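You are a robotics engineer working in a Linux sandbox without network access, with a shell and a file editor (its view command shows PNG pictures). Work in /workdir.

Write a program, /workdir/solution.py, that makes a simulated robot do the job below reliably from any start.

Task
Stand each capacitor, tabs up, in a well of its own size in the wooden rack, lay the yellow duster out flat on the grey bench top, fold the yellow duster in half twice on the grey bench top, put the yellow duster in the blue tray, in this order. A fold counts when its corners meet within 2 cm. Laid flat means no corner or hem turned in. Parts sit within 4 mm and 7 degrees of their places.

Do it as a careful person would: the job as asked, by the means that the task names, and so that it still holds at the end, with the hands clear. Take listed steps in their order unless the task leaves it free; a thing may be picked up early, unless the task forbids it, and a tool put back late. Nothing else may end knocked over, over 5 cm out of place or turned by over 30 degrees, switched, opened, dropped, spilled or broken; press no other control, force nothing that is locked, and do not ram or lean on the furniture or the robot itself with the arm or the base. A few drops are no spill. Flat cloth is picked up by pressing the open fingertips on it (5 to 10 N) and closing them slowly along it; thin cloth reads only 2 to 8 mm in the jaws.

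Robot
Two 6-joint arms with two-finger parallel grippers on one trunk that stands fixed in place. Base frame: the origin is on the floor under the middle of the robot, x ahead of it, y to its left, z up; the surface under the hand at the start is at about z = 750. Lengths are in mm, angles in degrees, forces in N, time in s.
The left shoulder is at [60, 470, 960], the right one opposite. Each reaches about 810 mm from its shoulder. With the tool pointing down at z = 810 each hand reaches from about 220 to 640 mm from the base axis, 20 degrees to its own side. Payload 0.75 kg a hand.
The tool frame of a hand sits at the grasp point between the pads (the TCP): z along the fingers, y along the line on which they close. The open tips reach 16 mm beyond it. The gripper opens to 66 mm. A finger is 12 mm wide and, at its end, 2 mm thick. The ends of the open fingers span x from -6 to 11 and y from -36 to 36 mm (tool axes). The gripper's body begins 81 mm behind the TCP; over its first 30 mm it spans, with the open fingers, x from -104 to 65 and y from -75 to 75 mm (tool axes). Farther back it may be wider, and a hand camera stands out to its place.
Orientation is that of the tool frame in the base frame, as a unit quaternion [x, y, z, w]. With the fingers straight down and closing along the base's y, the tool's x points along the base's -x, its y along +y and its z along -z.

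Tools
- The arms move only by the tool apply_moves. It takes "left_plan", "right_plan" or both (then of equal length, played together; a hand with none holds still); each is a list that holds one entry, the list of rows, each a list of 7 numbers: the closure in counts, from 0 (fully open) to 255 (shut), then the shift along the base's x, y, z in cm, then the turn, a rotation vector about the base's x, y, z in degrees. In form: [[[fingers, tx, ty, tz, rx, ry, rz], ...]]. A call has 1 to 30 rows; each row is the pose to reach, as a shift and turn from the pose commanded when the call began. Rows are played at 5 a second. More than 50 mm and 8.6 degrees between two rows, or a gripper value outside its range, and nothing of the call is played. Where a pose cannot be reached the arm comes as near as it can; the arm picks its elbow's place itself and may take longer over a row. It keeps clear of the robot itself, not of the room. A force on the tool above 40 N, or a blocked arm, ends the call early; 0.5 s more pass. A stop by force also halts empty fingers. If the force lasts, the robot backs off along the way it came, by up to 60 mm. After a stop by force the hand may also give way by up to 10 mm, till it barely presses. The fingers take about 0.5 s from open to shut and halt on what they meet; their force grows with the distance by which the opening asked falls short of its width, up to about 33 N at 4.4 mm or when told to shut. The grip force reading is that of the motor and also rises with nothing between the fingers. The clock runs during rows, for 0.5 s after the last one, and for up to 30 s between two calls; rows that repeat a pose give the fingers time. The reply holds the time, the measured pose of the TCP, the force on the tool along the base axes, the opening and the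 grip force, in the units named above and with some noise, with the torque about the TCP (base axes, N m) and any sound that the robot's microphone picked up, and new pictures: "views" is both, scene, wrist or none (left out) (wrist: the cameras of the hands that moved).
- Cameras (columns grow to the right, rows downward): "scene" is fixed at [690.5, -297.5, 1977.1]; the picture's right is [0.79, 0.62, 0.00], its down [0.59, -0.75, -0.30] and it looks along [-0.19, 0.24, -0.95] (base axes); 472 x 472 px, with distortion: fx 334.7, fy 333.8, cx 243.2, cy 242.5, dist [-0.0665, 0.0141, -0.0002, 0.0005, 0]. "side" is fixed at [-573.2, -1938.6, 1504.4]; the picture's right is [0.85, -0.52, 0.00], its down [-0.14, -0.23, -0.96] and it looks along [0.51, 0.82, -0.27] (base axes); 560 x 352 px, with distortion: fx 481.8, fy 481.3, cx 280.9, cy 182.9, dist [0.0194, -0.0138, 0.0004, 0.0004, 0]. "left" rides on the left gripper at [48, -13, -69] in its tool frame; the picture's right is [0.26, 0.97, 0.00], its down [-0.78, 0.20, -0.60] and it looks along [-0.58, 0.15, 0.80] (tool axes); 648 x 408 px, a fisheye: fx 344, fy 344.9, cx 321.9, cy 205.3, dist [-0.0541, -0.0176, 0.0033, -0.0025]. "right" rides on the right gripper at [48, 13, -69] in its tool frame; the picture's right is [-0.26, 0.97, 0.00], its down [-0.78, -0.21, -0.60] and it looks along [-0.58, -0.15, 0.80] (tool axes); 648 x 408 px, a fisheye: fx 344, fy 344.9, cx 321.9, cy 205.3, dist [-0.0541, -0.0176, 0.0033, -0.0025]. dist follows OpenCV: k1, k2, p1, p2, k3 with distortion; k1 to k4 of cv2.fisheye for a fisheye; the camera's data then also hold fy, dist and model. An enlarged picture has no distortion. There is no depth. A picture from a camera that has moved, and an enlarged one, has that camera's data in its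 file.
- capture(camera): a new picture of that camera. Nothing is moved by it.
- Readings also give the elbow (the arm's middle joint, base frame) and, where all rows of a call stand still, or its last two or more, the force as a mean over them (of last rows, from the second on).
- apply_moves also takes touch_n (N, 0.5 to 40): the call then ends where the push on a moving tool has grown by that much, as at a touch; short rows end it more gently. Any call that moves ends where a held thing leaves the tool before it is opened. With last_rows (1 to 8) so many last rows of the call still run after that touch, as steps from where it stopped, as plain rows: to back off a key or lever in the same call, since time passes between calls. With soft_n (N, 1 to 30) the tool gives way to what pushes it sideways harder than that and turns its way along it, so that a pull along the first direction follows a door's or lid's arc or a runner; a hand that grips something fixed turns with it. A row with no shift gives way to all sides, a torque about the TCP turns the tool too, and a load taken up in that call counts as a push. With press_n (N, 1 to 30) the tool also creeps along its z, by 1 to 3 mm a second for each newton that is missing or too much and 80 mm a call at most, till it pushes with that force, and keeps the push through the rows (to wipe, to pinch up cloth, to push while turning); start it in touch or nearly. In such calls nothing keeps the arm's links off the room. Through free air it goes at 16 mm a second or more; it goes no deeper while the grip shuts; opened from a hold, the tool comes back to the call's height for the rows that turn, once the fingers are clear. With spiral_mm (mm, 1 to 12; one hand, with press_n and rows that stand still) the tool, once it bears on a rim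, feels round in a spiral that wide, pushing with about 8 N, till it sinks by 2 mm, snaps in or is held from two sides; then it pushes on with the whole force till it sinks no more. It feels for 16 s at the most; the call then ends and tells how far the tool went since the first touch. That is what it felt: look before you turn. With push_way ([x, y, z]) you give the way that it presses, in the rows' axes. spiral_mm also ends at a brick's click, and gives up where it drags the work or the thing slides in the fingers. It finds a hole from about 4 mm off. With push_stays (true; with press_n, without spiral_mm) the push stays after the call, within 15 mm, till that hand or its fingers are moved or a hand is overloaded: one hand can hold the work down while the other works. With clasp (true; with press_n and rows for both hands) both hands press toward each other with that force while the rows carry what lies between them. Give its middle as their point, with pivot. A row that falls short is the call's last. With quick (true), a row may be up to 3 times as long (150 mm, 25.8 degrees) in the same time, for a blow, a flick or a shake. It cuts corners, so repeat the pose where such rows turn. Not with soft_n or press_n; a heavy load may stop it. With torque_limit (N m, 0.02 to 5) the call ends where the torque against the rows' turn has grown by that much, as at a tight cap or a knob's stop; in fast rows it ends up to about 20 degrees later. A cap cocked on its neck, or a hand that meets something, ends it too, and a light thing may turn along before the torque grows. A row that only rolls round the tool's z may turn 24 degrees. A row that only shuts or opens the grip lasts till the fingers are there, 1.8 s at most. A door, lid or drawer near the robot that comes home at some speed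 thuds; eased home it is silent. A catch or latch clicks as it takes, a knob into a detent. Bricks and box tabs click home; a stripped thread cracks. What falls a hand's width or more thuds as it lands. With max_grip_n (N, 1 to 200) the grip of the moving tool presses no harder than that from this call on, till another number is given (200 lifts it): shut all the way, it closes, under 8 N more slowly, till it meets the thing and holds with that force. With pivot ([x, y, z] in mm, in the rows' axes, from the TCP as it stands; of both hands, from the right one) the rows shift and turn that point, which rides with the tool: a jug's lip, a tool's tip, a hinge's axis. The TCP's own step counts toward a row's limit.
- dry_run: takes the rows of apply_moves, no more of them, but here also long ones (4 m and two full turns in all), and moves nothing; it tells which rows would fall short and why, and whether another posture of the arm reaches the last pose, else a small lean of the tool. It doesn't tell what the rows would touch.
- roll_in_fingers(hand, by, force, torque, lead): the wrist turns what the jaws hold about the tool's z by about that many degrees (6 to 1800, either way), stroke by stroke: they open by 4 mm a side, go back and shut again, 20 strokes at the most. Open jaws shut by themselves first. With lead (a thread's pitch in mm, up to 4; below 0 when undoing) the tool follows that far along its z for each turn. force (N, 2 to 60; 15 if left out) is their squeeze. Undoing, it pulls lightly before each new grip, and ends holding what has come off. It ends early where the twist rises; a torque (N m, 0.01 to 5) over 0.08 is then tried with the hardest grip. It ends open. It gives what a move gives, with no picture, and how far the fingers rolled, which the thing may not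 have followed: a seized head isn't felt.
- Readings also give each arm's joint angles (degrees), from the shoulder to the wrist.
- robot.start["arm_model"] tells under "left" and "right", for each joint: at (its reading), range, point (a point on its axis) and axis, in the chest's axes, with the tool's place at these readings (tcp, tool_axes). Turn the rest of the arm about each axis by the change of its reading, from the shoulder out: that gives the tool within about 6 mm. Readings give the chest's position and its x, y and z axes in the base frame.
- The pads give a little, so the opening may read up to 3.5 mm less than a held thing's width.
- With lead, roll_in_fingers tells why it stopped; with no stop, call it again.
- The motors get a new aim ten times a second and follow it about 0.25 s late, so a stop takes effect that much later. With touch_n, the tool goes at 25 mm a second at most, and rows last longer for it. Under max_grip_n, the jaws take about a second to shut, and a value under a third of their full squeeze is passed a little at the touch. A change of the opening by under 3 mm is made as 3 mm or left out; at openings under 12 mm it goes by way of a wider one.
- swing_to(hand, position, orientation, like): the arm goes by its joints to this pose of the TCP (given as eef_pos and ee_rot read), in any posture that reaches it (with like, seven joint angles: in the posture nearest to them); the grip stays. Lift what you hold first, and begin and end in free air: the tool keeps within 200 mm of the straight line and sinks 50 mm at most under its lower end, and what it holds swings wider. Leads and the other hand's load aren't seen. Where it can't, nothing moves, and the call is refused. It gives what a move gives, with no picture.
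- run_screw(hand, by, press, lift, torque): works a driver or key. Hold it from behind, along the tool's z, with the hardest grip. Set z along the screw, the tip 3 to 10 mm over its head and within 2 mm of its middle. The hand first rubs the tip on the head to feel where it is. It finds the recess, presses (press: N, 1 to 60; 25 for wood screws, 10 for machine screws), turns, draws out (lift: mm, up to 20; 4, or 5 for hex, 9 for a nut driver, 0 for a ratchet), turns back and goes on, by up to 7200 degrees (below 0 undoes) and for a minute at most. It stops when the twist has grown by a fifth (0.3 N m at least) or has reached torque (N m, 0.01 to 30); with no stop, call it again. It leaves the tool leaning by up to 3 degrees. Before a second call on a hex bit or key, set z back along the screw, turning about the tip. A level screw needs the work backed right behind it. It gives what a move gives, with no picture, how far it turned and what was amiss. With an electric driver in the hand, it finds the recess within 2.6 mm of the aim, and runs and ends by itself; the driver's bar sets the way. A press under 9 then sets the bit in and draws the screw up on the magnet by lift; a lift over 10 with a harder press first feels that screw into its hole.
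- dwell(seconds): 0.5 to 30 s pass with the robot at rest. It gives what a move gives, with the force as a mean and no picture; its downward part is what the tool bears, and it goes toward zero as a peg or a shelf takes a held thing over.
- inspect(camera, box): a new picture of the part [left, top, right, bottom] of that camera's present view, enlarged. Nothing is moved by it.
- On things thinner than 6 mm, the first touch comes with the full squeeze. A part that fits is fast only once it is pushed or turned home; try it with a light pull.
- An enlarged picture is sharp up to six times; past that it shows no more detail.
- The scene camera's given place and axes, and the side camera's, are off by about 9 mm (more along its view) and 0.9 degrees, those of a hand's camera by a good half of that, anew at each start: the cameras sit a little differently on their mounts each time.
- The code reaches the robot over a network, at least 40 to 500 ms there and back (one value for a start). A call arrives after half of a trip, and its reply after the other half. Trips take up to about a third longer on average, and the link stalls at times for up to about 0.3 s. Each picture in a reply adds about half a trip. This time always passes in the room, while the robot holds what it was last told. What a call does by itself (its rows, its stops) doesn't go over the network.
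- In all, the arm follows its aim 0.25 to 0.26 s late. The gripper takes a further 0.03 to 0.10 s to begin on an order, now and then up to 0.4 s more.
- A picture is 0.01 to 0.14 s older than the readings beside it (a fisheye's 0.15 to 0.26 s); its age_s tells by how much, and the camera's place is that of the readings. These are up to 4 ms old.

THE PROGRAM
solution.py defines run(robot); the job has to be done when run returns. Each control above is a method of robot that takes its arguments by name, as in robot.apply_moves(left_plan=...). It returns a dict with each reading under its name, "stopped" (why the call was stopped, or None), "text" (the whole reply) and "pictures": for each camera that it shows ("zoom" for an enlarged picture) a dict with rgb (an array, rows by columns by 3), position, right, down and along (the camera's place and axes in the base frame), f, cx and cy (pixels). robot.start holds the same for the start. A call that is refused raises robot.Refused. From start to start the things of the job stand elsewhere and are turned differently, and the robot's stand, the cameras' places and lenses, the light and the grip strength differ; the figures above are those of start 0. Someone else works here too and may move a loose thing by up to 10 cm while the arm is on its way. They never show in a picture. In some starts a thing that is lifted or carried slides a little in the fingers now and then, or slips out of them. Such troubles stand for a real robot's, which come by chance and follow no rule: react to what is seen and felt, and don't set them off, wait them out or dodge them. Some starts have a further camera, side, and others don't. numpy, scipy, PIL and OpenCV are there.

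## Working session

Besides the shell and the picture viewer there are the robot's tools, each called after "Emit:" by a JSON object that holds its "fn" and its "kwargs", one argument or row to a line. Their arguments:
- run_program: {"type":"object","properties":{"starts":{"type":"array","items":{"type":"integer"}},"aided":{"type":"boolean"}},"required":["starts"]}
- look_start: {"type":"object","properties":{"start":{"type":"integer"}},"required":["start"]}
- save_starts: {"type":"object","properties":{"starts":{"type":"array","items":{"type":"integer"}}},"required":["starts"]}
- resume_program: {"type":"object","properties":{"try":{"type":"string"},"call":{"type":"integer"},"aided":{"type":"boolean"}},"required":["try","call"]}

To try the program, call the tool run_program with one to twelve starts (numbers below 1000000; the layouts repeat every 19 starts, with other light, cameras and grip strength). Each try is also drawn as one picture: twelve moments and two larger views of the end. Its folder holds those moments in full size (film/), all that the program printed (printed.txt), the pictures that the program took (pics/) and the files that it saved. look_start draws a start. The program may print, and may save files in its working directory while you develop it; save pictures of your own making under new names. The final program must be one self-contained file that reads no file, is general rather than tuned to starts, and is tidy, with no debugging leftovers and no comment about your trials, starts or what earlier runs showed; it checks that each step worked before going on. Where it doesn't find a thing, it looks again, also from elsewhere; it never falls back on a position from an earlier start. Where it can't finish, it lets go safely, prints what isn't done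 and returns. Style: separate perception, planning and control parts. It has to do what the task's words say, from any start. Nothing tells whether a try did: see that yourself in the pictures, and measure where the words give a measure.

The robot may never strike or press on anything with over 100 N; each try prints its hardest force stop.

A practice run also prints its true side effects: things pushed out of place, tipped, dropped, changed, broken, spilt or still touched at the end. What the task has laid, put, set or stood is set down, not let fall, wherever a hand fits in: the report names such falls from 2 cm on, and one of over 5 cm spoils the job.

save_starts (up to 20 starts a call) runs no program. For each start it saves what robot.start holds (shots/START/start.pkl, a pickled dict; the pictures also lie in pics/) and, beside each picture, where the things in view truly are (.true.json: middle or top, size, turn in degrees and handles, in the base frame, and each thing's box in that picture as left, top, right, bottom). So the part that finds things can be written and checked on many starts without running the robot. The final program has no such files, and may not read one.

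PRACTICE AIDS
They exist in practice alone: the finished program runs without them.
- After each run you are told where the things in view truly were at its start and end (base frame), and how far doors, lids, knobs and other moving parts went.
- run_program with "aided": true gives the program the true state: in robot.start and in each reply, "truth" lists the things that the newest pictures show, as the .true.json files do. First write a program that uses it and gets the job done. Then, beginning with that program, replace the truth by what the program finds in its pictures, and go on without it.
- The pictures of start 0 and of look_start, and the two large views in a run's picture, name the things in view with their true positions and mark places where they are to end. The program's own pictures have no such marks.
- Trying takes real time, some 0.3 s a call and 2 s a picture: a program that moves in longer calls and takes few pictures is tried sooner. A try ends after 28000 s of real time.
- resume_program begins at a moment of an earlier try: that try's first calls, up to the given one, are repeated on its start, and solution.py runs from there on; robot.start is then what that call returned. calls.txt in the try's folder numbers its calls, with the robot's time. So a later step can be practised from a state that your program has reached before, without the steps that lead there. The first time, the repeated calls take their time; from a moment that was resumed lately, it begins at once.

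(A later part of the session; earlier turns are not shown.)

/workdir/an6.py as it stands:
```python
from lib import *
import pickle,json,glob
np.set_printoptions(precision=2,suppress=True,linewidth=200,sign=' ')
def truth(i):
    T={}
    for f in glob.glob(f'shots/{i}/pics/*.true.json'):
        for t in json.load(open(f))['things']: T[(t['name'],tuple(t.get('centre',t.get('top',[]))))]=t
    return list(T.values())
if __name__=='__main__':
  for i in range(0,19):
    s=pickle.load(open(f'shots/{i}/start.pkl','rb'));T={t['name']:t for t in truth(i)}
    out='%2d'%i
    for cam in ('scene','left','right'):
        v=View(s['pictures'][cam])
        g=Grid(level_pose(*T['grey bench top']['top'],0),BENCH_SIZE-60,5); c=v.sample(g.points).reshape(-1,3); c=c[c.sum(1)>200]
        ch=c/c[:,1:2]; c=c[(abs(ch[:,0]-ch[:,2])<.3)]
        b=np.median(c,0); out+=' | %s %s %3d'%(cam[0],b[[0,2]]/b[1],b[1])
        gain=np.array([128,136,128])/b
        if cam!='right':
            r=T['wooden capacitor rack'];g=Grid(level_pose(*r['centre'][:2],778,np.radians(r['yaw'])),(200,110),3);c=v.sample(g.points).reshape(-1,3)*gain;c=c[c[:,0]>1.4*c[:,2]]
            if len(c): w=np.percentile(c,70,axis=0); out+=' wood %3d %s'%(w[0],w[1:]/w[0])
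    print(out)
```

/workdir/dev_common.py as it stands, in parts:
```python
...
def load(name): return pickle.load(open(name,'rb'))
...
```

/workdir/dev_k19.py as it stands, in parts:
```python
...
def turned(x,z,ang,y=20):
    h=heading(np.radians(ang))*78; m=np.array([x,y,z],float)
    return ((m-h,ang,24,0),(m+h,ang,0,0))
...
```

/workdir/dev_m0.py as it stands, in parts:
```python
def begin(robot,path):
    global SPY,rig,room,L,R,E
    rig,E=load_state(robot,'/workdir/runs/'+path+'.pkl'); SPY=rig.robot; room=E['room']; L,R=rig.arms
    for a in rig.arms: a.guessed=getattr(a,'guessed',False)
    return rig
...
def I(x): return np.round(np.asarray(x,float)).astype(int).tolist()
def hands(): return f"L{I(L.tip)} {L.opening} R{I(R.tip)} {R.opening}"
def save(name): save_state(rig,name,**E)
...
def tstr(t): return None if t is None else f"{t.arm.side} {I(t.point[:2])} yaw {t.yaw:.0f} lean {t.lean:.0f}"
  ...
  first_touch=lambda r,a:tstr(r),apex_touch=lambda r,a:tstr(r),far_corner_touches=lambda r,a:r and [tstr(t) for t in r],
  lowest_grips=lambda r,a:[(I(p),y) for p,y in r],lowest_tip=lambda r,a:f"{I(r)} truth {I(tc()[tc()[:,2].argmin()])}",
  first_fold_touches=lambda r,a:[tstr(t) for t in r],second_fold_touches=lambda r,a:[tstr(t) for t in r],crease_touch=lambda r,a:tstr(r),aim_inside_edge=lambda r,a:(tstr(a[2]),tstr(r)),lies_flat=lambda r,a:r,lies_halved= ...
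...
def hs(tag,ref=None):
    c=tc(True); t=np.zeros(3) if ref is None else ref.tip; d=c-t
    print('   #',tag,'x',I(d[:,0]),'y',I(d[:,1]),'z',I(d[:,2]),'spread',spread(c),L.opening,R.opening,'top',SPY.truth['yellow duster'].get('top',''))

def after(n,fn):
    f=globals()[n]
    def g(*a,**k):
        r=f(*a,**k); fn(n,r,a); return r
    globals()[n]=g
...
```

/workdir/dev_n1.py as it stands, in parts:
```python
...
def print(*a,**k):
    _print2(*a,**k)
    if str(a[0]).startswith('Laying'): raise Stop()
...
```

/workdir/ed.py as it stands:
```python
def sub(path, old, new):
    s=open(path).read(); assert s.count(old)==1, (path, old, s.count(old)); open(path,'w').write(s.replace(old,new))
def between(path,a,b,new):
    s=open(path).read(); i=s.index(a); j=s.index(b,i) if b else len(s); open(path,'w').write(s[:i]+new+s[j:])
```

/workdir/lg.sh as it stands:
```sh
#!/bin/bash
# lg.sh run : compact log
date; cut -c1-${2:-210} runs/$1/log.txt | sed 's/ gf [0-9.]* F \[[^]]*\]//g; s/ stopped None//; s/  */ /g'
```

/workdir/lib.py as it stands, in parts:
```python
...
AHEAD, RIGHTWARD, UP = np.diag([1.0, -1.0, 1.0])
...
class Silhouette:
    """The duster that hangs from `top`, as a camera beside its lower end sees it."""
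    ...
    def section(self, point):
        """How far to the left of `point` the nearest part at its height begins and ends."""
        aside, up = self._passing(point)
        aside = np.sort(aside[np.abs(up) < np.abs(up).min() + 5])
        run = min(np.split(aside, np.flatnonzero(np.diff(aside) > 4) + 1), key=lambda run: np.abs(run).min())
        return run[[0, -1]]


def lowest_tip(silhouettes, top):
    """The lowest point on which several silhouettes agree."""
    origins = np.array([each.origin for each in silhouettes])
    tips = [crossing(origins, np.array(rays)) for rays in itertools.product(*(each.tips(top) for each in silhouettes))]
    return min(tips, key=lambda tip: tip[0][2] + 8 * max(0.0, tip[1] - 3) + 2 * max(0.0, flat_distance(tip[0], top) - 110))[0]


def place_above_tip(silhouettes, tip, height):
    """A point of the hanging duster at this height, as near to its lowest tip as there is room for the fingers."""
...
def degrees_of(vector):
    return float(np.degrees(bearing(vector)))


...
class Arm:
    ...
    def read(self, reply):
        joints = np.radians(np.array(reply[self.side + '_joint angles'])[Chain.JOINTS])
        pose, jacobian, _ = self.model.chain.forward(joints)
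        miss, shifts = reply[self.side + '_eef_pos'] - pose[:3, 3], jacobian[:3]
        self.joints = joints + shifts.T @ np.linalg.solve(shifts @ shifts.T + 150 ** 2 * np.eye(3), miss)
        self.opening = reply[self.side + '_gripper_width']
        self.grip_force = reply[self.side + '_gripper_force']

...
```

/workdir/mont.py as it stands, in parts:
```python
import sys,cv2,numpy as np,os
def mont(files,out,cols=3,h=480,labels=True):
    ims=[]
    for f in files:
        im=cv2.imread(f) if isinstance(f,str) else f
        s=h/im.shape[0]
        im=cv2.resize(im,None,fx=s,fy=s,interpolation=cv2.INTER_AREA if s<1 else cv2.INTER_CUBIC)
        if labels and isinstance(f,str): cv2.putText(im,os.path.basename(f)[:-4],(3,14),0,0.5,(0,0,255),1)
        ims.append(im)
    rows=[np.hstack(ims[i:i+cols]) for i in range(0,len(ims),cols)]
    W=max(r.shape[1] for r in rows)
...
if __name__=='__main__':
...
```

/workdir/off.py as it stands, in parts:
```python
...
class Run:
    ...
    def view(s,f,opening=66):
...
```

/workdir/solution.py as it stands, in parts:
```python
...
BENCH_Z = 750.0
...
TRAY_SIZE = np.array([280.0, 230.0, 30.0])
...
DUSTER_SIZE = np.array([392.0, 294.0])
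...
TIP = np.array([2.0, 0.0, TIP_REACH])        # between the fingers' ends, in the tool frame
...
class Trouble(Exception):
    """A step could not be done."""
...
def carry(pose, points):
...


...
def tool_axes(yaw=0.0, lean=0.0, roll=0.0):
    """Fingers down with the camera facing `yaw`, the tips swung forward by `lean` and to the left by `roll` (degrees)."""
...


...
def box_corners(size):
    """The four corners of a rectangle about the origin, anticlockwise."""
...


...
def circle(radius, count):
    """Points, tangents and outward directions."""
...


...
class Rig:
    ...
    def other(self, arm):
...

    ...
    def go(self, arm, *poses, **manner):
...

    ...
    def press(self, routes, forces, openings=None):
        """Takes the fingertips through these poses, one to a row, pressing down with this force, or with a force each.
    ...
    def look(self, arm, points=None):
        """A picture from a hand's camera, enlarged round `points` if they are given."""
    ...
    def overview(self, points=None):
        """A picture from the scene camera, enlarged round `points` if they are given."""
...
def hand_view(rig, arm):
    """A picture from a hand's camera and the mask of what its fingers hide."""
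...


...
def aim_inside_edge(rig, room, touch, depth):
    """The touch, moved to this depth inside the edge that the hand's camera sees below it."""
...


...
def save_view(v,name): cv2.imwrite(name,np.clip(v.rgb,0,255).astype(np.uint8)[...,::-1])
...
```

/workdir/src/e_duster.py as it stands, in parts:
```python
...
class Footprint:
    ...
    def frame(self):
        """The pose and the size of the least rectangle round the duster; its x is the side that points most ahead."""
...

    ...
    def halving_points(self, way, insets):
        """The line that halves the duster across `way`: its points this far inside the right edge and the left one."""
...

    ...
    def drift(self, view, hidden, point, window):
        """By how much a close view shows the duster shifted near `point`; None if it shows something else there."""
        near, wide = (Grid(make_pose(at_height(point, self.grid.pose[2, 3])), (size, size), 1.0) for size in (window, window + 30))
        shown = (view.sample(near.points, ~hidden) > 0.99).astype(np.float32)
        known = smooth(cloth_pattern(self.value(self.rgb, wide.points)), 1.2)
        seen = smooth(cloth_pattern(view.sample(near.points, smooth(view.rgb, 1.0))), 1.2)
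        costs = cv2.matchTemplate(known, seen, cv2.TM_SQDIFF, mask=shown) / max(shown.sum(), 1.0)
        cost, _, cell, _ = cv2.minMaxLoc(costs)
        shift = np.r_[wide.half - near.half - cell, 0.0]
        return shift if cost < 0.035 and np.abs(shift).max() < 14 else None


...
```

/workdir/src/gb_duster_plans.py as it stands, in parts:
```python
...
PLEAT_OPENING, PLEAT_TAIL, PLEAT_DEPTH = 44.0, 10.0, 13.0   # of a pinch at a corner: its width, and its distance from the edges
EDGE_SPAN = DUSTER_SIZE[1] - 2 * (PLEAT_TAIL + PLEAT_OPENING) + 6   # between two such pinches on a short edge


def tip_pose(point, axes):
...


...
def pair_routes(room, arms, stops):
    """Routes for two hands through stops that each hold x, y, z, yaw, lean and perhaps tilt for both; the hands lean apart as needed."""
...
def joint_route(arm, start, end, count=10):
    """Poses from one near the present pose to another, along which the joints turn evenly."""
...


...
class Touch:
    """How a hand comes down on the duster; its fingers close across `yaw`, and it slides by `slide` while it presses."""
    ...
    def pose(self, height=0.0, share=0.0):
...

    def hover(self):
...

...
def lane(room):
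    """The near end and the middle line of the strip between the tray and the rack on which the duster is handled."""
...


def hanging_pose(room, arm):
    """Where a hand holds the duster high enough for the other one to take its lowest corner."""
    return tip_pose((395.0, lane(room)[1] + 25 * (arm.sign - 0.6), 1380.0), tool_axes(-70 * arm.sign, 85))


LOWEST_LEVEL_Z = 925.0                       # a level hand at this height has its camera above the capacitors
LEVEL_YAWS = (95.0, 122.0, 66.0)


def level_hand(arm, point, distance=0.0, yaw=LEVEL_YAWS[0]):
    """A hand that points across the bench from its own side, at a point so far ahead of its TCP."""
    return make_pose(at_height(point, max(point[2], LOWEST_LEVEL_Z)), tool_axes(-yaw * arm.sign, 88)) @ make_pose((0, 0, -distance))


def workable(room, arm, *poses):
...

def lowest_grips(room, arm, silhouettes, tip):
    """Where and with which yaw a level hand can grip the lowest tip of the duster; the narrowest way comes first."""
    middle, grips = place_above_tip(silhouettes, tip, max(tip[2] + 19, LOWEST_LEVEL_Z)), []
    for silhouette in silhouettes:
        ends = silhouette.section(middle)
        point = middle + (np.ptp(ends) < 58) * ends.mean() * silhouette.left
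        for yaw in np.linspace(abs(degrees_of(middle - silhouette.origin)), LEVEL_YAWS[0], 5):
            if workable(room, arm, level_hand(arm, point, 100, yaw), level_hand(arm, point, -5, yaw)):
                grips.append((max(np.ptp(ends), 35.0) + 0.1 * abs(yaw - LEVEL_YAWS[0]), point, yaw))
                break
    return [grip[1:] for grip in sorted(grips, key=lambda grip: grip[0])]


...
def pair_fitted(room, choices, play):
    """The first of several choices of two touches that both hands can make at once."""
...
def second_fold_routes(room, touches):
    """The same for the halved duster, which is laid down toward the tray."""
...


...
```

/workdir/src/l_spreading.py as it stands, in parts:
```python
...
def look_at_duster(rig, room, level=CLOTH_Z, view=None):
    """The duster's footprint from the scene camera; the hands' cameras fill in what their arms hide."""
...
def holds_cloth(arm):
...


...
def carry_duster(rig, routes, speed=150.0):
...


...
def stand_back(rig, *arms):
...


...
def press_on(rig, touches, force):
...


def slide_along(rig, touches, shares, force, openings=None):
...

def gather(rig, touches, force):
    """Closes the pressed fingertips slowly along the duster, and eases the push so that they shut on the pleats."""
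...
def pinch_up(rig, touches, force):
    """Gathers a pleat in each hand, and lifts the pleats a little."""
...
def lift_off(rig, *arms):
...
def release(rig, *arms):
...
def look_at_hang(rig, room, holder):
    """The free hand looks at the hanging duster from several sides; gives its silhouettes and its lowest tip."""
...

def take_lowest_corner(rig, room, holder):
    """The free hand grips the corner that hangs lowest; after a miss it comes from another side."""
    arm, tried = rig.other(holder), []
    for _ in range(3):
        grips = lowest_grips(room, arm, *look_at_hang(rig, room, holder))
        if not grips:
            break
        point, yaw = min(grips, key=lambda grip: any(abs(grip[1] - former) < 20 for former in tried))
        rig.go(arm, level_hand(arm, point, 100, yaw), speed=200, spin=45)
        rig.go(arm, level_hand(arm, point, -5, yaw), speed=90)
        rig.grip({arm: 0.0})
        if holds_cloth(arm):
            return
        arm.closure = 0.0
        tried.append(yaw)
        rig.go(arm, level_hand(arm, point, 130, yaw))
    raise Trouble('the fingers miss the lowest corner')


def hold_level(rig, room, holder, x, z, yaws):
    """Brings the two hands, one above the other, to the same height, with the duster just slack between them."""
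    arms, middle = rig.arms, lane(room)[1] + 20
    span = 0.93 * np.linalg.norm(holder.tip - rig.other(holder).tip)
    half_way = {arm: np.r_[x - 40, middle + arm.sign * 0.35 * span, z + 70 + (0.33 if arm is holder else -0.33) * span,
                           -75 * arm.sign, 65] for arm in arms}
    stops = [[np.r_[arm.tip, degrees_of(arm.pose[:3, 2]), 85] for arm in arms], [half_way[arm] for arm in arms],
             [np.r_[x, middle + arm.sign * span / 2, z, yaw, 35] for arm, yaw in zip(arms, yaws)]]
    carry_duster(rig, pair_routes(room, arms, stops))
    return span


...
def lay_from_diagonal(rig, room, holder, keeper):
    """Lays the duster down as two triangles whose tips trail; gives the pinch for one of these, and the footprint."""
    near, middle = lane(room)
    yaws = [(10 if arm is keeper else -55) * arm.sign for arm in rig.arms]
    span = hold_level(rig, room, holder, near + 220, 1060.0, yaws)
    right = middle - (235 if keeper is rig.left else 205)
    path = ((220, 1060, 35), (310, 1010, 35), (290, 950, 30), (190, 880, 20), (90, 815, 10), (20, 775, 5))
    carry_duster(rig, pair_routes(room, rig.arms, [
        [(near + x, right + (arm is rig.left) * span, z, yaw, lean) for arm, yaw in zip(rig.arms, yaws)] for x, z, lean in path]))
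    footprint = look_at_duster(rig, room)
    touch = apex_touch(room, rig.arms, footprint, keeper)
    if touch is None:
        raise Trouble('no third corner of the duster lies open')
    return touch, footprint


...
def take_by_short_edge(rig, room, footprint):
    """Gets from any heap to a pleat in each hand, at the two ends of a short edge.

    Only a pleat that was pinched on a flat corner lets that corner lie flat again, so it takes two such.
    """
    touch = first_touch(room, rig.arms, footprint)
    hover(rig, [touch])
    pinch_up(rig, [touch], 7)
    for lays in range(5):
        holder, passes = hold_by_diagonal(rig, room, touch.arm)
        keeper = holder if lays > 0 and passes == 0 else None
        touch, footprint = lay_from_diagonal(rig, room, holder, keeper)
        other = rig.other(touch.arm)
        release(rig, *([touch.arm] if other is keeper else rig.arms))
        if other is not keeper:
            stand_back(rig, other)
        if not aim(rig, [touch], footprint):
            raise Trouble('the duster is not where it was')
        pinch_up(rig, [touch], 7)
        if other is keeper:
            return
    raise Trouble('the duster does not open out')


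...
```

```bash
cd /workdir && cat off.py | head -40; cat > an77.py <<'EOF'
from off import *
import glob,re,json
for s in (1,3,5,10,14,16):
    d=f'runs/103_start{s}'; log=open(d+'/log.txt').read().splitlines()
    tips=[(i,l) for i,l in enumerate(log) if 'lowest_tip' in l]
    pics=[]
    for f in sorted(glob.glob(d+'/pics/*_left.json')+glob.glob(d+'/pics/*_right.json')):
        j=json.load(open(f)); 
        if j['along'][2]>0.2 and not f.split('/')[-1].startswith('000'): pics.append(f)
    print(s,len(tips),len(pics))
    for k,(i,l) in enumerate(tips):
        ok='take_lowest_corner call' in log[i+2]
        views=[load_view(f[:-5]) for f in pics[3*k:3*k+3]]
        top=np.array([395,30,1380.])
        sil=[Silhouette(v,np.zeros(v.rgb.shape[:2],bool),top) for v in views]
        tip=lowest_tip(sil,top); mid=place_above_tip(sil,tip,max(tip[2]+19,925))
        o=sorted((round(abs(degrees_of(mid-e.origin))),round(np.ptp(e.section(mid))),round(np.ptp(e.section(mid+12*UP)))) for e in sil)
        print('  ',ok,o,re.findall(r'float64\((\d+)',log[i+1])[:1],log[i+2][-45:] if ok else '')
EOF
grep -n "def .*view" off.py
```

```text
from lib import *
exec(open('/workdir/dev_common.py').read())
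from an6 import truth
from mont import mont
def bgr(v): return np.clip(getattr(v,'rgb',v),0,255).astype(np.uint8)[...,::-1].copy()
def dots(im,v,pts,c=(0,0,255),s=1):
    for p in v.project(pts).reshape(-1,2): cv2.circle(im,(int(round((p[0]+.5)*s*8-4)),int(round((p[1]+.5)*s*8-4))),6,c,-1,cv2.LINE_AA,3)
import json,glob,sys
def pic(f):
    d=json.load(open(f[:-4]+'.json')); d['rgb']=cv2.imread(f)[...,::-1]; return d
class Run:
    def __init__(s,run,state='racked',frm=None):
        s.dir='runs/'+run; s.rig,s.E=load_state(None,f'runs/{frm or run}/{state}.pkl'); s.room=s.E['room']
        s.files=sorted(glob.glob(s.dir+'/pics/*.png'),key=lambda f:int(f.split('/')[-1].split('_')[0]))
        s.calls=[l.split() for l in open(s.dir+'/calls.txt')]
        pc=[int(c[0]) for c in s.calls if c[-1] in('capture','inspect')]
        fs=[f for f in s.files if int(f.split('/')[-1].split('_')[0])>0]
        s.bycall=dict(zip(pc[-len(fs):],fs))
    def view(s,f,opening=66):
        if isinstance(f,int): f=s.bycall[f]
        v=View(pic(f)); nm=f.split('_')[-1][:-4]; rig=s.rig
        if nm=='side': return v
        if np.linalg.norm(v.position-rig.scene_given[:3,3])<5:
            v.rgb*=GREY/bench_colour(v,rig.scene_colour); v=v.placed(rig.scene_pose@inverse(rig.scene_given)@v.pose); v.hidden=np.zeros(v.rgb.shape[:2],bool); v.side='scene'; return v
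        arm=getattr(rig,nm); v.rgb*=GREY/bench_colour(v,arm.bench_colour)
        q=arm.model.chain.direct(v.pose@inverse(arm.model.mount)); tool=arm.model.tool(q); v=v.placed(tool@arm.model.seat); v.tool=tool; v.hidden=hidden_by_fingers(v,tool,opening); v.side=nm
        return v
    def views(s,last,n): return [s.view(c) for c in sorted(c for c in s.bycall if c<=last)[-n:]]

def draw_fp(fp,cs=None,h=420):
    im=bgr(fp.rgb); im[~fp.seen]=(90,0,90)
    for o in fp.outlines: cv2.polylines(im,[fp.grid.cell(o).round().astype(np.int32)],True,(255,0,0),1)
    for c in (fp.corners() if cs is None else cs):
        p=tuple(fp.grid.cell(c.point).round().astype(int).tolist())
        for s in c.sides: cv2.line(im,p,tuple(fp.grid.cell(c.point+30*s).round().astype(int).tolist()),(0,255,0) if c.true else (0,0,255),2)
    im=np.ascontiguousarray(im.transpose(1,0,2)[::-1,::-1]); k=h/im.shape[0]; H,W=im.shape[:2]; im=cv2.resize(im,None,fx=k,fy=k,interpolation=cv2.INTER_AREA)
    for c in (fp.corners() if cs is None else cs):
        x,y=fp.grid.cell(c.point); cv2.putText(im,'%.2f'%c.likeness,(int((W-y)*k)-15,int((H-x)*k)-5),0,.45,(255,255,255),1,cv2.LINE_AA)
    return im
def tile(ims,cols,out='v/a.png'):
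19:    def view(s,f,opening=66):
28:    def views(s,last,n): return [s.view(c) for c in sorted(c for c in s.bycall if c<=last)[-n:]]
44:def scene_view(f,rig):
```

```bash
cd /workdir && python3 - <<'EOF'
s=open('an77.py').read()
s=s.replace("views=[load_view(f[:-5]) for f in pics[3*k:3*k+3]]","views=[RN.view(f[:-5]+'.png') for f in pics[3*k:3*k+3]]").replace("    pics=[]\n","    pics=[]; RN=Run(d[5:])\n").replace("np.zeros(v.rgb.shape[:2],bool)","v.hidden")
open('an77.py','w').write(s)
EOF
python3 an77.py
```

```text
1 3 9
   True [(79, 21, 52), (107, 13, 22), (131, 28, 35)] ['107'] 87.0 L[395, 42, 1378] 1.9 R[324, 62, 954] 1.9
   True [(75, 19, 25), (104, 14, 22), (128, 38, 52)] ['104'] 49.7 L[395, 41, 1379] 2.4 R[339, 61, 944] 1.7
   True [(70, 87, 101), (100, 68, 74), (127, 36, 41)] ['127'] 55.0 L[396, 43, 1383] 2.6 R[351, 52, 949] 1.5
3 7 21
   True [(62, 49, 67), (94, 50, 74), (124, 34, 54)] ['123'] 55.2 L[397, 52, 1382] 2.3 R[376, 47, 960] 1.7
   True [(52, 46, 75), (84, 30, 57), (114, 16, 41)] ['83'] 15.5 L[395, 49, 1379] 2.0 R[420, 44, 933] 1.7
   True [(69, 23, 32), (99, 38, 56), (125, 44, 64)] ['68'] 99.1 L[398, 50, 1382] 2.3 R[373, 61, 944] 1.2
   True [(59, 67, 83), (98, 89, 74), (131, 36, 36)] ['131'] 559.0 L[395, 50, 1380] 1.7 R[360, 7, 974] 1.7
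   False [(57, 35, 50), (89, 50, 78), (121, 51, 70)] ['66'] 
   False [(58, 31, 51), (90, 39, 70), (122, 42, 66)] ['67'] 
   False [(58, 27, 47), (90, 40, 71), (121, 39, 66)] ['66'] 
5 4 12
   True [(57, 38, 52), (84, 51, 70), (111, 52, 75)] ['66'] 28.9 L[394, 34, 1383] 2.6 R[437, 63, 965] 1.3
   True [(75, 20, 26), (104, 12, 29), (128, 34, 47)] ['103'] 96.5 L[397, 35, 1379] 2.3 R[339, 57, 949] 1.6
   True [(76, 27, 46), (100, 44, 60), (123, 52, 72)] ['76'] .2 L[354, -78, 955] 1.8 R[396, -17, 1383] 2.1
   True [(74, 22, 33), (103, 30, 49), (129, 52, 68)] ['103'] 01.3 L[396, 35, 1380] 2.9 R[343, 53, 950] 1.8
10 2 6
   True [(60, 39, 53), (82, 50, 69), (110, 53, 75)] ['68'] 57.6 L[397, 43, 1379] 3.0 R[442, 59, 958] 1.9
   True [(77, 34, 42), (101, 9, 26), (127, 26, 46)] ['101'] 17.2 L[393, 43, 1383] 3.0 R[343, 56, 943] 1.5
14 4 12
   False [(61, 42, 57), (92, 52, 73), (121, 48, 68)] ['69'] 
   True [(61, 33, 47), (92, 46, 65), (121, 47, 65)] ['69'] 71.3 L[394, 44, 1378] 2.2 R[397, 49, 951] 8.5
   True [(64, 48, 72), (94, 52, 78), (123, 41, 57)] ['123'] 37.8 L[395, 42, 1379] 3.2 R[370, 42, 941] 1.5
   True [(60, 31, 50), (88, 45, 71), (115, 50, 76)] ['68'] 03.2 L[397, 42, 1376] 1.8 R[427, 65, 931] 2.0
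16 6 18
   False [(58, 31, 40), (86, 46, 62), (114, 52, 75)] ['67'] 
   False [(58, 37, 50), (85, 48, 66), (111, 50, 72)] ['67'] 
   False [(58, 21, 37), (85, 37, 61), (111, 46, 70)] ['67'] 
   True [(58, 21, 25), (87, 9, 19), (116, 23, 39)] ['87'] 57.7 L[419, -14, 956] 1.8 R[395, 0, 1380] 9.0
   True [(74, 9, 8), (103, 28, 39), (127, 46, 67)] ['102'] 2.8 L[346, -25, 957] 1.5 R[395, -2, 1382] 2.0
   True [(76, 13, 33), (105, 22, 43), (130, 39, 59)] ['105'] 8.0 L[336, -15, 948] 1.4 R[394, -1, 1383] 2.2
```

```bash
cd /workdir && cat > e1.py <<'EOF'
from ed import *
P='src/gb_duster_plans.py'; S='src/l_spreading.py'
sub(P,'''def hanging_pose(room, arm):
    """Where a hand holds the duster high enough for the other one to take its lowest corner."""
    return tip_pose((395.0, lane(room)[1] + 25 * (arm.sign - 0.6), 1380.0), tool_axes(-70 * arm.sign, 85))


LOWEST_LEVEL_Z = 925.0                       # a level hand at this height has its camera above the capacitors
LEVEL_YAWS = (95.0, 122.0, 66.0)
''','''LOWEST_LEVEL_Z = 925.0                       # a level hand at this height has its camera above the capacitors
HANGING_YAWS = (70.0, 32.0, 78.0, 45.0)      # of the hand that holds the duster up, in degrees inward
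LEVEL_YAWS = (95.0, 122.0, 66.0)             # of the hand that takes its lowest corner


def hanging_pose(room, arm, yaw=HANGING_YAWS[0]):
    """Where a hand holds the duster high enough for the other one to take its lowest corner."""
    return tip_pose((395.0, lane(room)[1] + 25 * (arm.sign - 0.6), 1380.0), tool_axes(-yaw * arm.sign, 85))
''')
sub(P,'''def lowest_grips(room, arm, silhouettes, tip):
    """Where and with which yaw a level hand can grip the lowest tip of the duster; the narrowest way comes first."""''',
'''def lowest_grip(room, arm, silhouettes, tip):
    """The width, the place and the yaw of the narrowest way in which a level hand can grip the duster's lowest tip; or None."""''')
sub(P,'''grips.append((max(np.ptp(ends), 35.0) + 0.1 * abs(yaw - LEVEL_YAWS[0]), point, yaw))''','''grips.append((np.ptp(ends), point, yaw))''')
sub(P,'''    return [grip[1:] for grip in sorted(grips, key=lambda grip: grip[0])]''',
'''    return min(grips, key=lambda grip: max(grip[0], 28.0) + 0.1 * abs(grip[2] - LEVEL_YAWS[0]), default=None)''')
s=open(S).read(); a=s.index('def take_lowest_corner'); b=s.index('def hold_level')
s=s[:a]+'''def take_lowest_corner(rig, room, holder):
    """The free hand grips the corner that hangs lowest; if that hangs broadside on, or is missed, the duster is turned."""
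    arm = rig.other(holder)
    for turns, hanging_yaw in enumerate(HANGING_YAWS):
        if turns:
            carry_duster(rig, {holder: joint_route(holder, holder.pose, hanging_pose(room, holder, hanging_yaw))})
        grip = lowest_grip(room, arm, *look_at_hang(rig, room, holder))
        if grip is None:
            continue
        width, point, yaw = grip
        if turns == 0 and width > 28 and yaw < 75:
            continue
        rig.go(arm, level_hand(arm, point, 100, yaw), speed=200, spin=45)
        rig.go(arm, level_hand(arm, point, -5, yaw), speed=90)
        rig.grip({arm: 0.0})
        if holds_cloth(arm):
            return
        arm.closure = 0.0
        rig.go(arm, level_hand(arm, point, 130, yaw))
    raise Trouble('the fingers miss the lowest corner')


'''+s[b:]
open(S,'w').write(s)
sub(S,'''    carry_duster(rig, pair_routes(room, rig.arms, [
        [(near + x, right + (arm is rig.left) * span, z, yaw, lean) for arm, yaw in zip(rig.arms, yaws)] for x, z, lean in path]))''',
'''    carry_duster(rig, pair_routes(room, rig.arms, [
        [(near + x, right + span, z, yaws[0], lean), (near + x, right, max(z, OVER_TRAY_Z), yaws[1], lean)] for x, z, lean in path]))''')
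sub(P,'''EDGE_SPAN = DUSTER_SIZE[1] - 2 * (PLEAT_TAIL + PLEAT_OPENING) + 6   # between two such pinches on a short edge
''','''EDGE_SPAN = DUSTER_SIZE[1] - 2 * (PLEAT_TAIL + PLEAT_OPENING) + 6   # between two such pinches on a short edge
OVER_TRAY_Z = BENCH_Z + TRAY_SIZE[2] + 45    # a corner that is held this high does not catch on the tray
''')
sub(S,'''    hover(rig, [touch])
    pinch_up(rig, [touch], 7)
    for lays''','''    hover(rig, [touch])
    pinch_up(rig, [touch], 10)
    for lays''')
sub('src/e_duster.py','cost < 0.035','cost < 0.07')
sub('dev_m0.py','lowest_grips=lambda r,a:[(I(p),y) for p,y in r]','lowest_grip=lambda r,a:r and (I(r[0]),I(r[1]),I(r[2]))')
EOF
python3 e1.py; python3 build.py lib; cat > dev_p2.py <<'EOF'
def ticket():
    f='/workdir/ticket'; k=int(open(f).read()); open(f,'w').write(str(k+1)); return k
def zoom(a,tag='',r=30):
    v=rig.look(a,carry(a.pose,TIP)+r*box_corners(np.array([2.,2]))+5*UP+(-8,0,0)); save_view(v,f'z{SPY.before+len(SPY.log):04d}_{tag}.png')
def spot(a,p,tag,r=40):
    v=rig.look(a,p+r*box_corners(np.array([2.,2]))); save_view(v,f'z{SPY.before+len(SPY.log):04d}_{tag}.png')
def over(tag):
    v=rig.overview(np.array([390,40,760])+circle(210,8)[0]); save_view(v,f'z{SPY.before+len(SPY.log):04d}_{tag}.png')
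after('carry_duster',lambda n,r,a:hs(n))
def plan2(fp,inset=17,op=60.):
    far,near=fp.halving_points(fp.frame()[0][:3,1],(inset,0)); yaw=degrees_of(far-near)
    return pair_fitted(room,([Touch(L,far,yaw,3.,op),Touch(R,near,yaw,lean,44.)] for lean in (22.,26.,30.)),0)
def finish(touches,lift=None):
    rise,lay=second_fold_routes(room,touches)
    carry_duster(rig,rise,110); zoom(R,'hang',60); over('hang'); carry_duster(rig,lay,100); release(rig,*rig.arms)
    stand_back(rig); over('end'); hs('END'); save('folded2')
def retract(edge,op=32.,by=22.,outer=6.,F=6):
    t=Touch(R,edge.point+(outer+op/2)*edge.way,edge.yaw+90,5.,op,by/2*edge.way)
    hover(rig,[t]); press_on(rig,[t],F)
    slide_along(rig,[t],np.linspace(0,1,6)[1:].tolist()+[1],F,np.linspace(op,op-by,6)[1:].tolist()+[op-by]); print(hands()); zoom(R,'retracted')
    rig.press({R:[R.pose]*2},0); lift_off(rig,R)
def variantA(depth=3.,**k):
    fp=look_at_duster(rig,room); hs('START'); crease,edge=plan2(fp); print(tstr(crease),tstr(edge))
    retract(edge,**k); hs('retracted')
    hover(rig,[crease,edge]); spot(R,edge.point,'hem')
    d=fp.drift(*hand_view(rig,L),crease.point,80)
    if d is not None: crease.point=crease.point+d
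    edge=aim_inside_edge(rig,room,edge,depth)
    press_on(rig,[crease,edge],[10,8]); zoom(R,'pressed'); gather(rig,[crease,edge],[10,8]); print(hands()); zoom(R,'gathered')
    carry_duster(rig,{t.arm:[t.pose(25)] for t in (crease,edge)},30); zoom(R,'lifted',45)
    finish((crease,edge))
def variantB(op=36.,outer=4.):
    fp=look_at_duster(rig,room); hs('START'); crease,edge=plan2(fp)
    t=Touch(R,edge.point+(op/2-outer)*edge.way,edge.yaw+90,5.,op,op/2*edge.way)
    hover(rig,[t]); press_on(rig,[t],8); zoom(R,'pressed')
    slide_along(rig,[t],[.15,.3,.45,.45],8,[op*.85,op*.7,op*.55,op*.55]); zoom(R,'half'); print(hands())
    gather(rig,[t],8); print(hands()); zoom(R,'gathered')
    rig.go(R,t.pose(40,1),speed=40,free=False); print(hands()); zoom(R,'lifted',50); hs('lifted')
    rig.go(R,t.pose(110,1),speed=60,free=False); print(hands()); zoom(R,'lifted',70); hs('lifted'); over('lifted')
def run(robot):
    global RIDGE_PULL
    RIDGE_PULL=0.; k=ticket(); begin(robot,'103_start10/03_fold_away'); print('variant',k)
    stand_back(rig)
    try: [variantA,variantB][k]()
    except Trouble as t: print('TROUBLE',t)
EOF
echo 0 > ticket; python3 build.py dev_m0.py dev_p2.py; python3 undef.py solution.py | head -1
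```

```text
undefined {}
```

Emit:
{"fn": "resume_program", "kwargs": {
  "try": "103_start10",
  "call": 360,
  "aided": true
}}

```text
start 10: the program ran to its end; ended at 689 s after 38 calls; force stops 0; side effects: none; picture: runs/104_start10/film.png
truly, at the start (base frame, mm): wooden capacitor rack middle [543.0, 396.0, 764.0], turned -104.0 degrees; blue capacitor middle [366.0, 269.0, 782.0], turned -74.0 degrees; blue capacitor middle [428.0, 604.0, 782.0], turned -96.0 degrees; white capacitor middle [337.0, 369.0, 785.0], turned -73.0 degrees; white capacitor middle [274.0, 465.0, 785.0], turned -102.0 degrees; silver capacitor middle [297.0, 543.0, 789.0], turned -63.0 degrees; silver capacitor middle [408.0, 390.0, 789.0], turned -90.0 degrees; black capacitor middle [343.0, 469.0, 793.0], turned -111.0 degrees; black capacitor middle [289.0, 273.0, 793.0], turned -110.0 degrees; yellow duster middle [381.0, 66.0, 768.0], its own corners [[467.0, 90.0, 751.0], [519.0, 37.0, 763.0], [248.0, 75.0, 752.0], [349.0, 164.0, 751.0]], 26% lying open; grey bench top top [550.0, 115.0, 750.0], turned 90.0 degrees; duster tray top [400.0, -250.0, 754.0], turned -90.0 degrees; blue tray middle [400.0, -250.0, 765.0], turned -90.0 degrees
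truly, at the end (base frame, mm): wooden capacitor rack middle [544.0, 397.0, 764.0], turned -104.0 degrees; blue capacitor middle [600.0, 474.0, 790.0], turned -54.0 degrees; blue capacitor middle [544.0, 488.0, 790.0], turned 35.0 degrees; white capacitor middle [588.0, 421.0, 793.0], turned -73.0 degrees; white capacitor middle [531.0, 435.0, 793.0], turned -103.0 degrees; silver capacitor middle [516.0, 379.0, 797.0], turned -84.0 degrees; silver capacitor middle [573.0, 365.0, 797.0], turned -90.0 degrees; black capacitor middle [557.0, 305.0, 801.0], turned -121.0 degrees; black capacitor middle [501.0, 319.0, 801.0], turned -100.0 degrees; yellow duster middle [413.0, 64.0, 763.0], its own corners [[359.0, 160.0, 751.0], [407.0, 49.0, 751.0], [297.0, 106.0, 751.0], [306.0, 117.0, 751.0]], 29% lying open; grey bench top top [550.0, 115.0, 750.0], turned 90.0 degrees; duster tray top [400.0, -250.0, 754.0], turned -90.0 degrees; blue tray middle [400.0, -250.0, 765.0], turned -90.0 degrees; wire brush middle [330.0, -750.0, 770.0], turned 160.0 degrees
```

Emit:
{"fn": "resume_program", "kwargs": {
  "try": "103_start10",
  "call": 360,
  "aided": true
}}

```text
start 10: the program ran to its end; ended at 659 s after 21 calls; force stops 0; side effects: duster is still touched; picture: runs/105_start10/film.png
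truly, at the start (base frame, mm): wooden capacitor rack middle [543.0, 396.0, 764.0], turned -104.0 degrees; blue capacitor middle [366.0, 269.0, 782.0], turned -74.0 degrees; blue capacitor middle [428.0, 604.0, 782.0], turned -96.0 degrees; white capacitor middle [337.0, 369.0, 785.0], turned -73.0 degrees; white capacitor middle [274.0, 465.0, 785.0], turned -102.0 degrees; silver capacitor middle [297.0, 543.0, 789.0], turned -63.0 degrees; silver capacitor middle [408.0, 390.0, 789.0], turned -90.0 degrees; black capacitor middle [343.0, 469.0, 793.0], turned -111.0 degrees; black capacitor middle [289.0, 273.0, 793.0], turned -110.0 degrees; yellow duster middle [381.0, 66.0, 768.0], its own corners [[467.0, 90.0, 751.0], [519.0, 37.0, 763.0], [248.0, 75.0, 752.0], [349.0, 164.0, 751.0]], 26% lying open; grey bench top top [550.0, 115.0, 750.0], turned 90.0 degrees; duster tray top [400.0, -250.0, 754.0], turned -90.0 degrees; blue tray middle [400.0, -250.0, 765.0], turned -90.0 degrees
truly, at the end (base frame, mm): wooden capacitor rack middle [544.0, 397.0, 764.0], turned -104.0 degrees; blue capacitor middle [600.0, 474.0, 790.0], turned -54.0 degrees; blue capacitor middle [544.0, 488.0, 790.0], turned 35.0 degrees; white capacitor middle [588.0, 421.0, 793.0], turned -73.0 degrees; white capacitor middle [531.0, 435.0, 793.0], turned -103.0 degrees; silver capacitor middle [516.0, 379.0, 797.0], turned -84.0 degrees; silver capacitor middle [573.0, 365.0, 797.0], turned -90.0 degrees; black capacitor middle [557.0, 305.0, 801.0], turned -121.0 degrees; black capacitor middle [501.0, 319.0, 801.0], turned -100.0 degrees; yellow duster middle [375.0, 36.0, 773.0], its own corners [[296.0, 178.0, 751.0], [286.0, -99.0, 751.0], [257.0, -12.0, 782.0], [282.0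, 71.0, 764.0]], 45% lying open; grey bench top top [550.0, 115.0, 750.0], turned 90.0 degrees; duster tray top [400.0, -250.0, 754.0], turned -90.0 degrees; blue tray middle [400.0, -250.0, 765.0], turned -90.0 degrees
```

```bash
cd /workdir && ./lg.sh 104_start10 200 | grep -v "follow"; ./lg.sh 105_start10 200; python3 mont.py v/a.png 5 330 runs/104_start10/z*.png runs/105_start10/z*.png
```

```text
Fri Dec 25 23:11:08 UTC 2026
variant 0
 look_at_duster call 363 t 634.5 area 60.1 frame [202, 303] [291, -117]/0.95/3 [489, -114]/0.85/1 [493, 180]/0.83/1 [295, 183]/0.73/2 truth [[300, 185, 751], [294, -108, 751], [291, -112, 759], [296,
 # START x [300, 294, 291, 296] y [185, -108, -112, 182] z [751, 751, 759, 752] spread 297 30.3 30.3 top 
left [474, 32] yaw -1 lean 12 right [291, 34] yaw -1 lean 22
L[260, 501, 1026] 30.3 R[316, 35, 753] 10.4
 # retracted x [297, 285, 280, 286] y [184, -104, -104, 156] z [751, 751, 757, 751] spread 289 30.3 10.4 top 
 drift [-3. -1. 0.] cost 0.006
 aim_inside_edge call 377 t 654.7 ('right [291, 34] yaw -1 lean 22', 'right [294, 39] yaw -1 lean 22')
L[476, 28, 758] 2.2 R[301, 45, 761] 1.9
 # carry_duster x [330, 284, 281, 306] y [193, -81, -78, 158] z [751, 751, 758, 751] spread 278 2.2 1.9 top 
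 # carry_duster x [351, 403, 289, 293] y [179, 65, 123, 161] z [751, 751, 781, 809] spread 157 2.2 1.9 top 
 # carry_duster x [357, 405, 295, 305] y [160, 51, 108, 118] z [752, 751, 751, 751] spread 124 2.2 1.9 top 
 # END x [357, 405, 295, 304] y [162, 51, 108, 119] z [751, 751, 751, 751] spread 124 30.3 30.0 top 
STATE folded2 call 398 t 688.6 real 103
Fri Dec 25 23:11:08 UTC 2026
variant 1
 look_at_duster call 363 t 634.5 area 60.1 frame [202, 303] [291, -117]/0.95/3 [489, -114]/0.85/1 [493, 180]/0.84/1 [295, 183]/0.73/2 truth [[300, 185, 751], [294, -108, 751], [291, -112, 759], [296,
 # START x [300, 294, 291, 296] y [185, -108, -112, 182] z [751, 751, 759, 752] spread 297 30.3 30.3 top 
L[260, 501, 1025] 30.3 R[308, 33, 753] 18.1
L[259, 501, 1025] 30.3 R[323, 38, 758] 2.6
L[259, 501, 1025] 30.3 R[326, 36, 798] 2.6
 # lifted x [294, 284, 281, 289] y [179, -95, -85, 162] z [751, 751, 767, 751] spread 274 30.3 2.6 top 
L[259, 501, 1025] 30.3 R[324, 36, 865] 2.6
 # lifted x [294, 285, 253, 278] y [180, -97, -16, 75] z [751, 751, 785, 765] spread 277 30.3 2.6 top 
```

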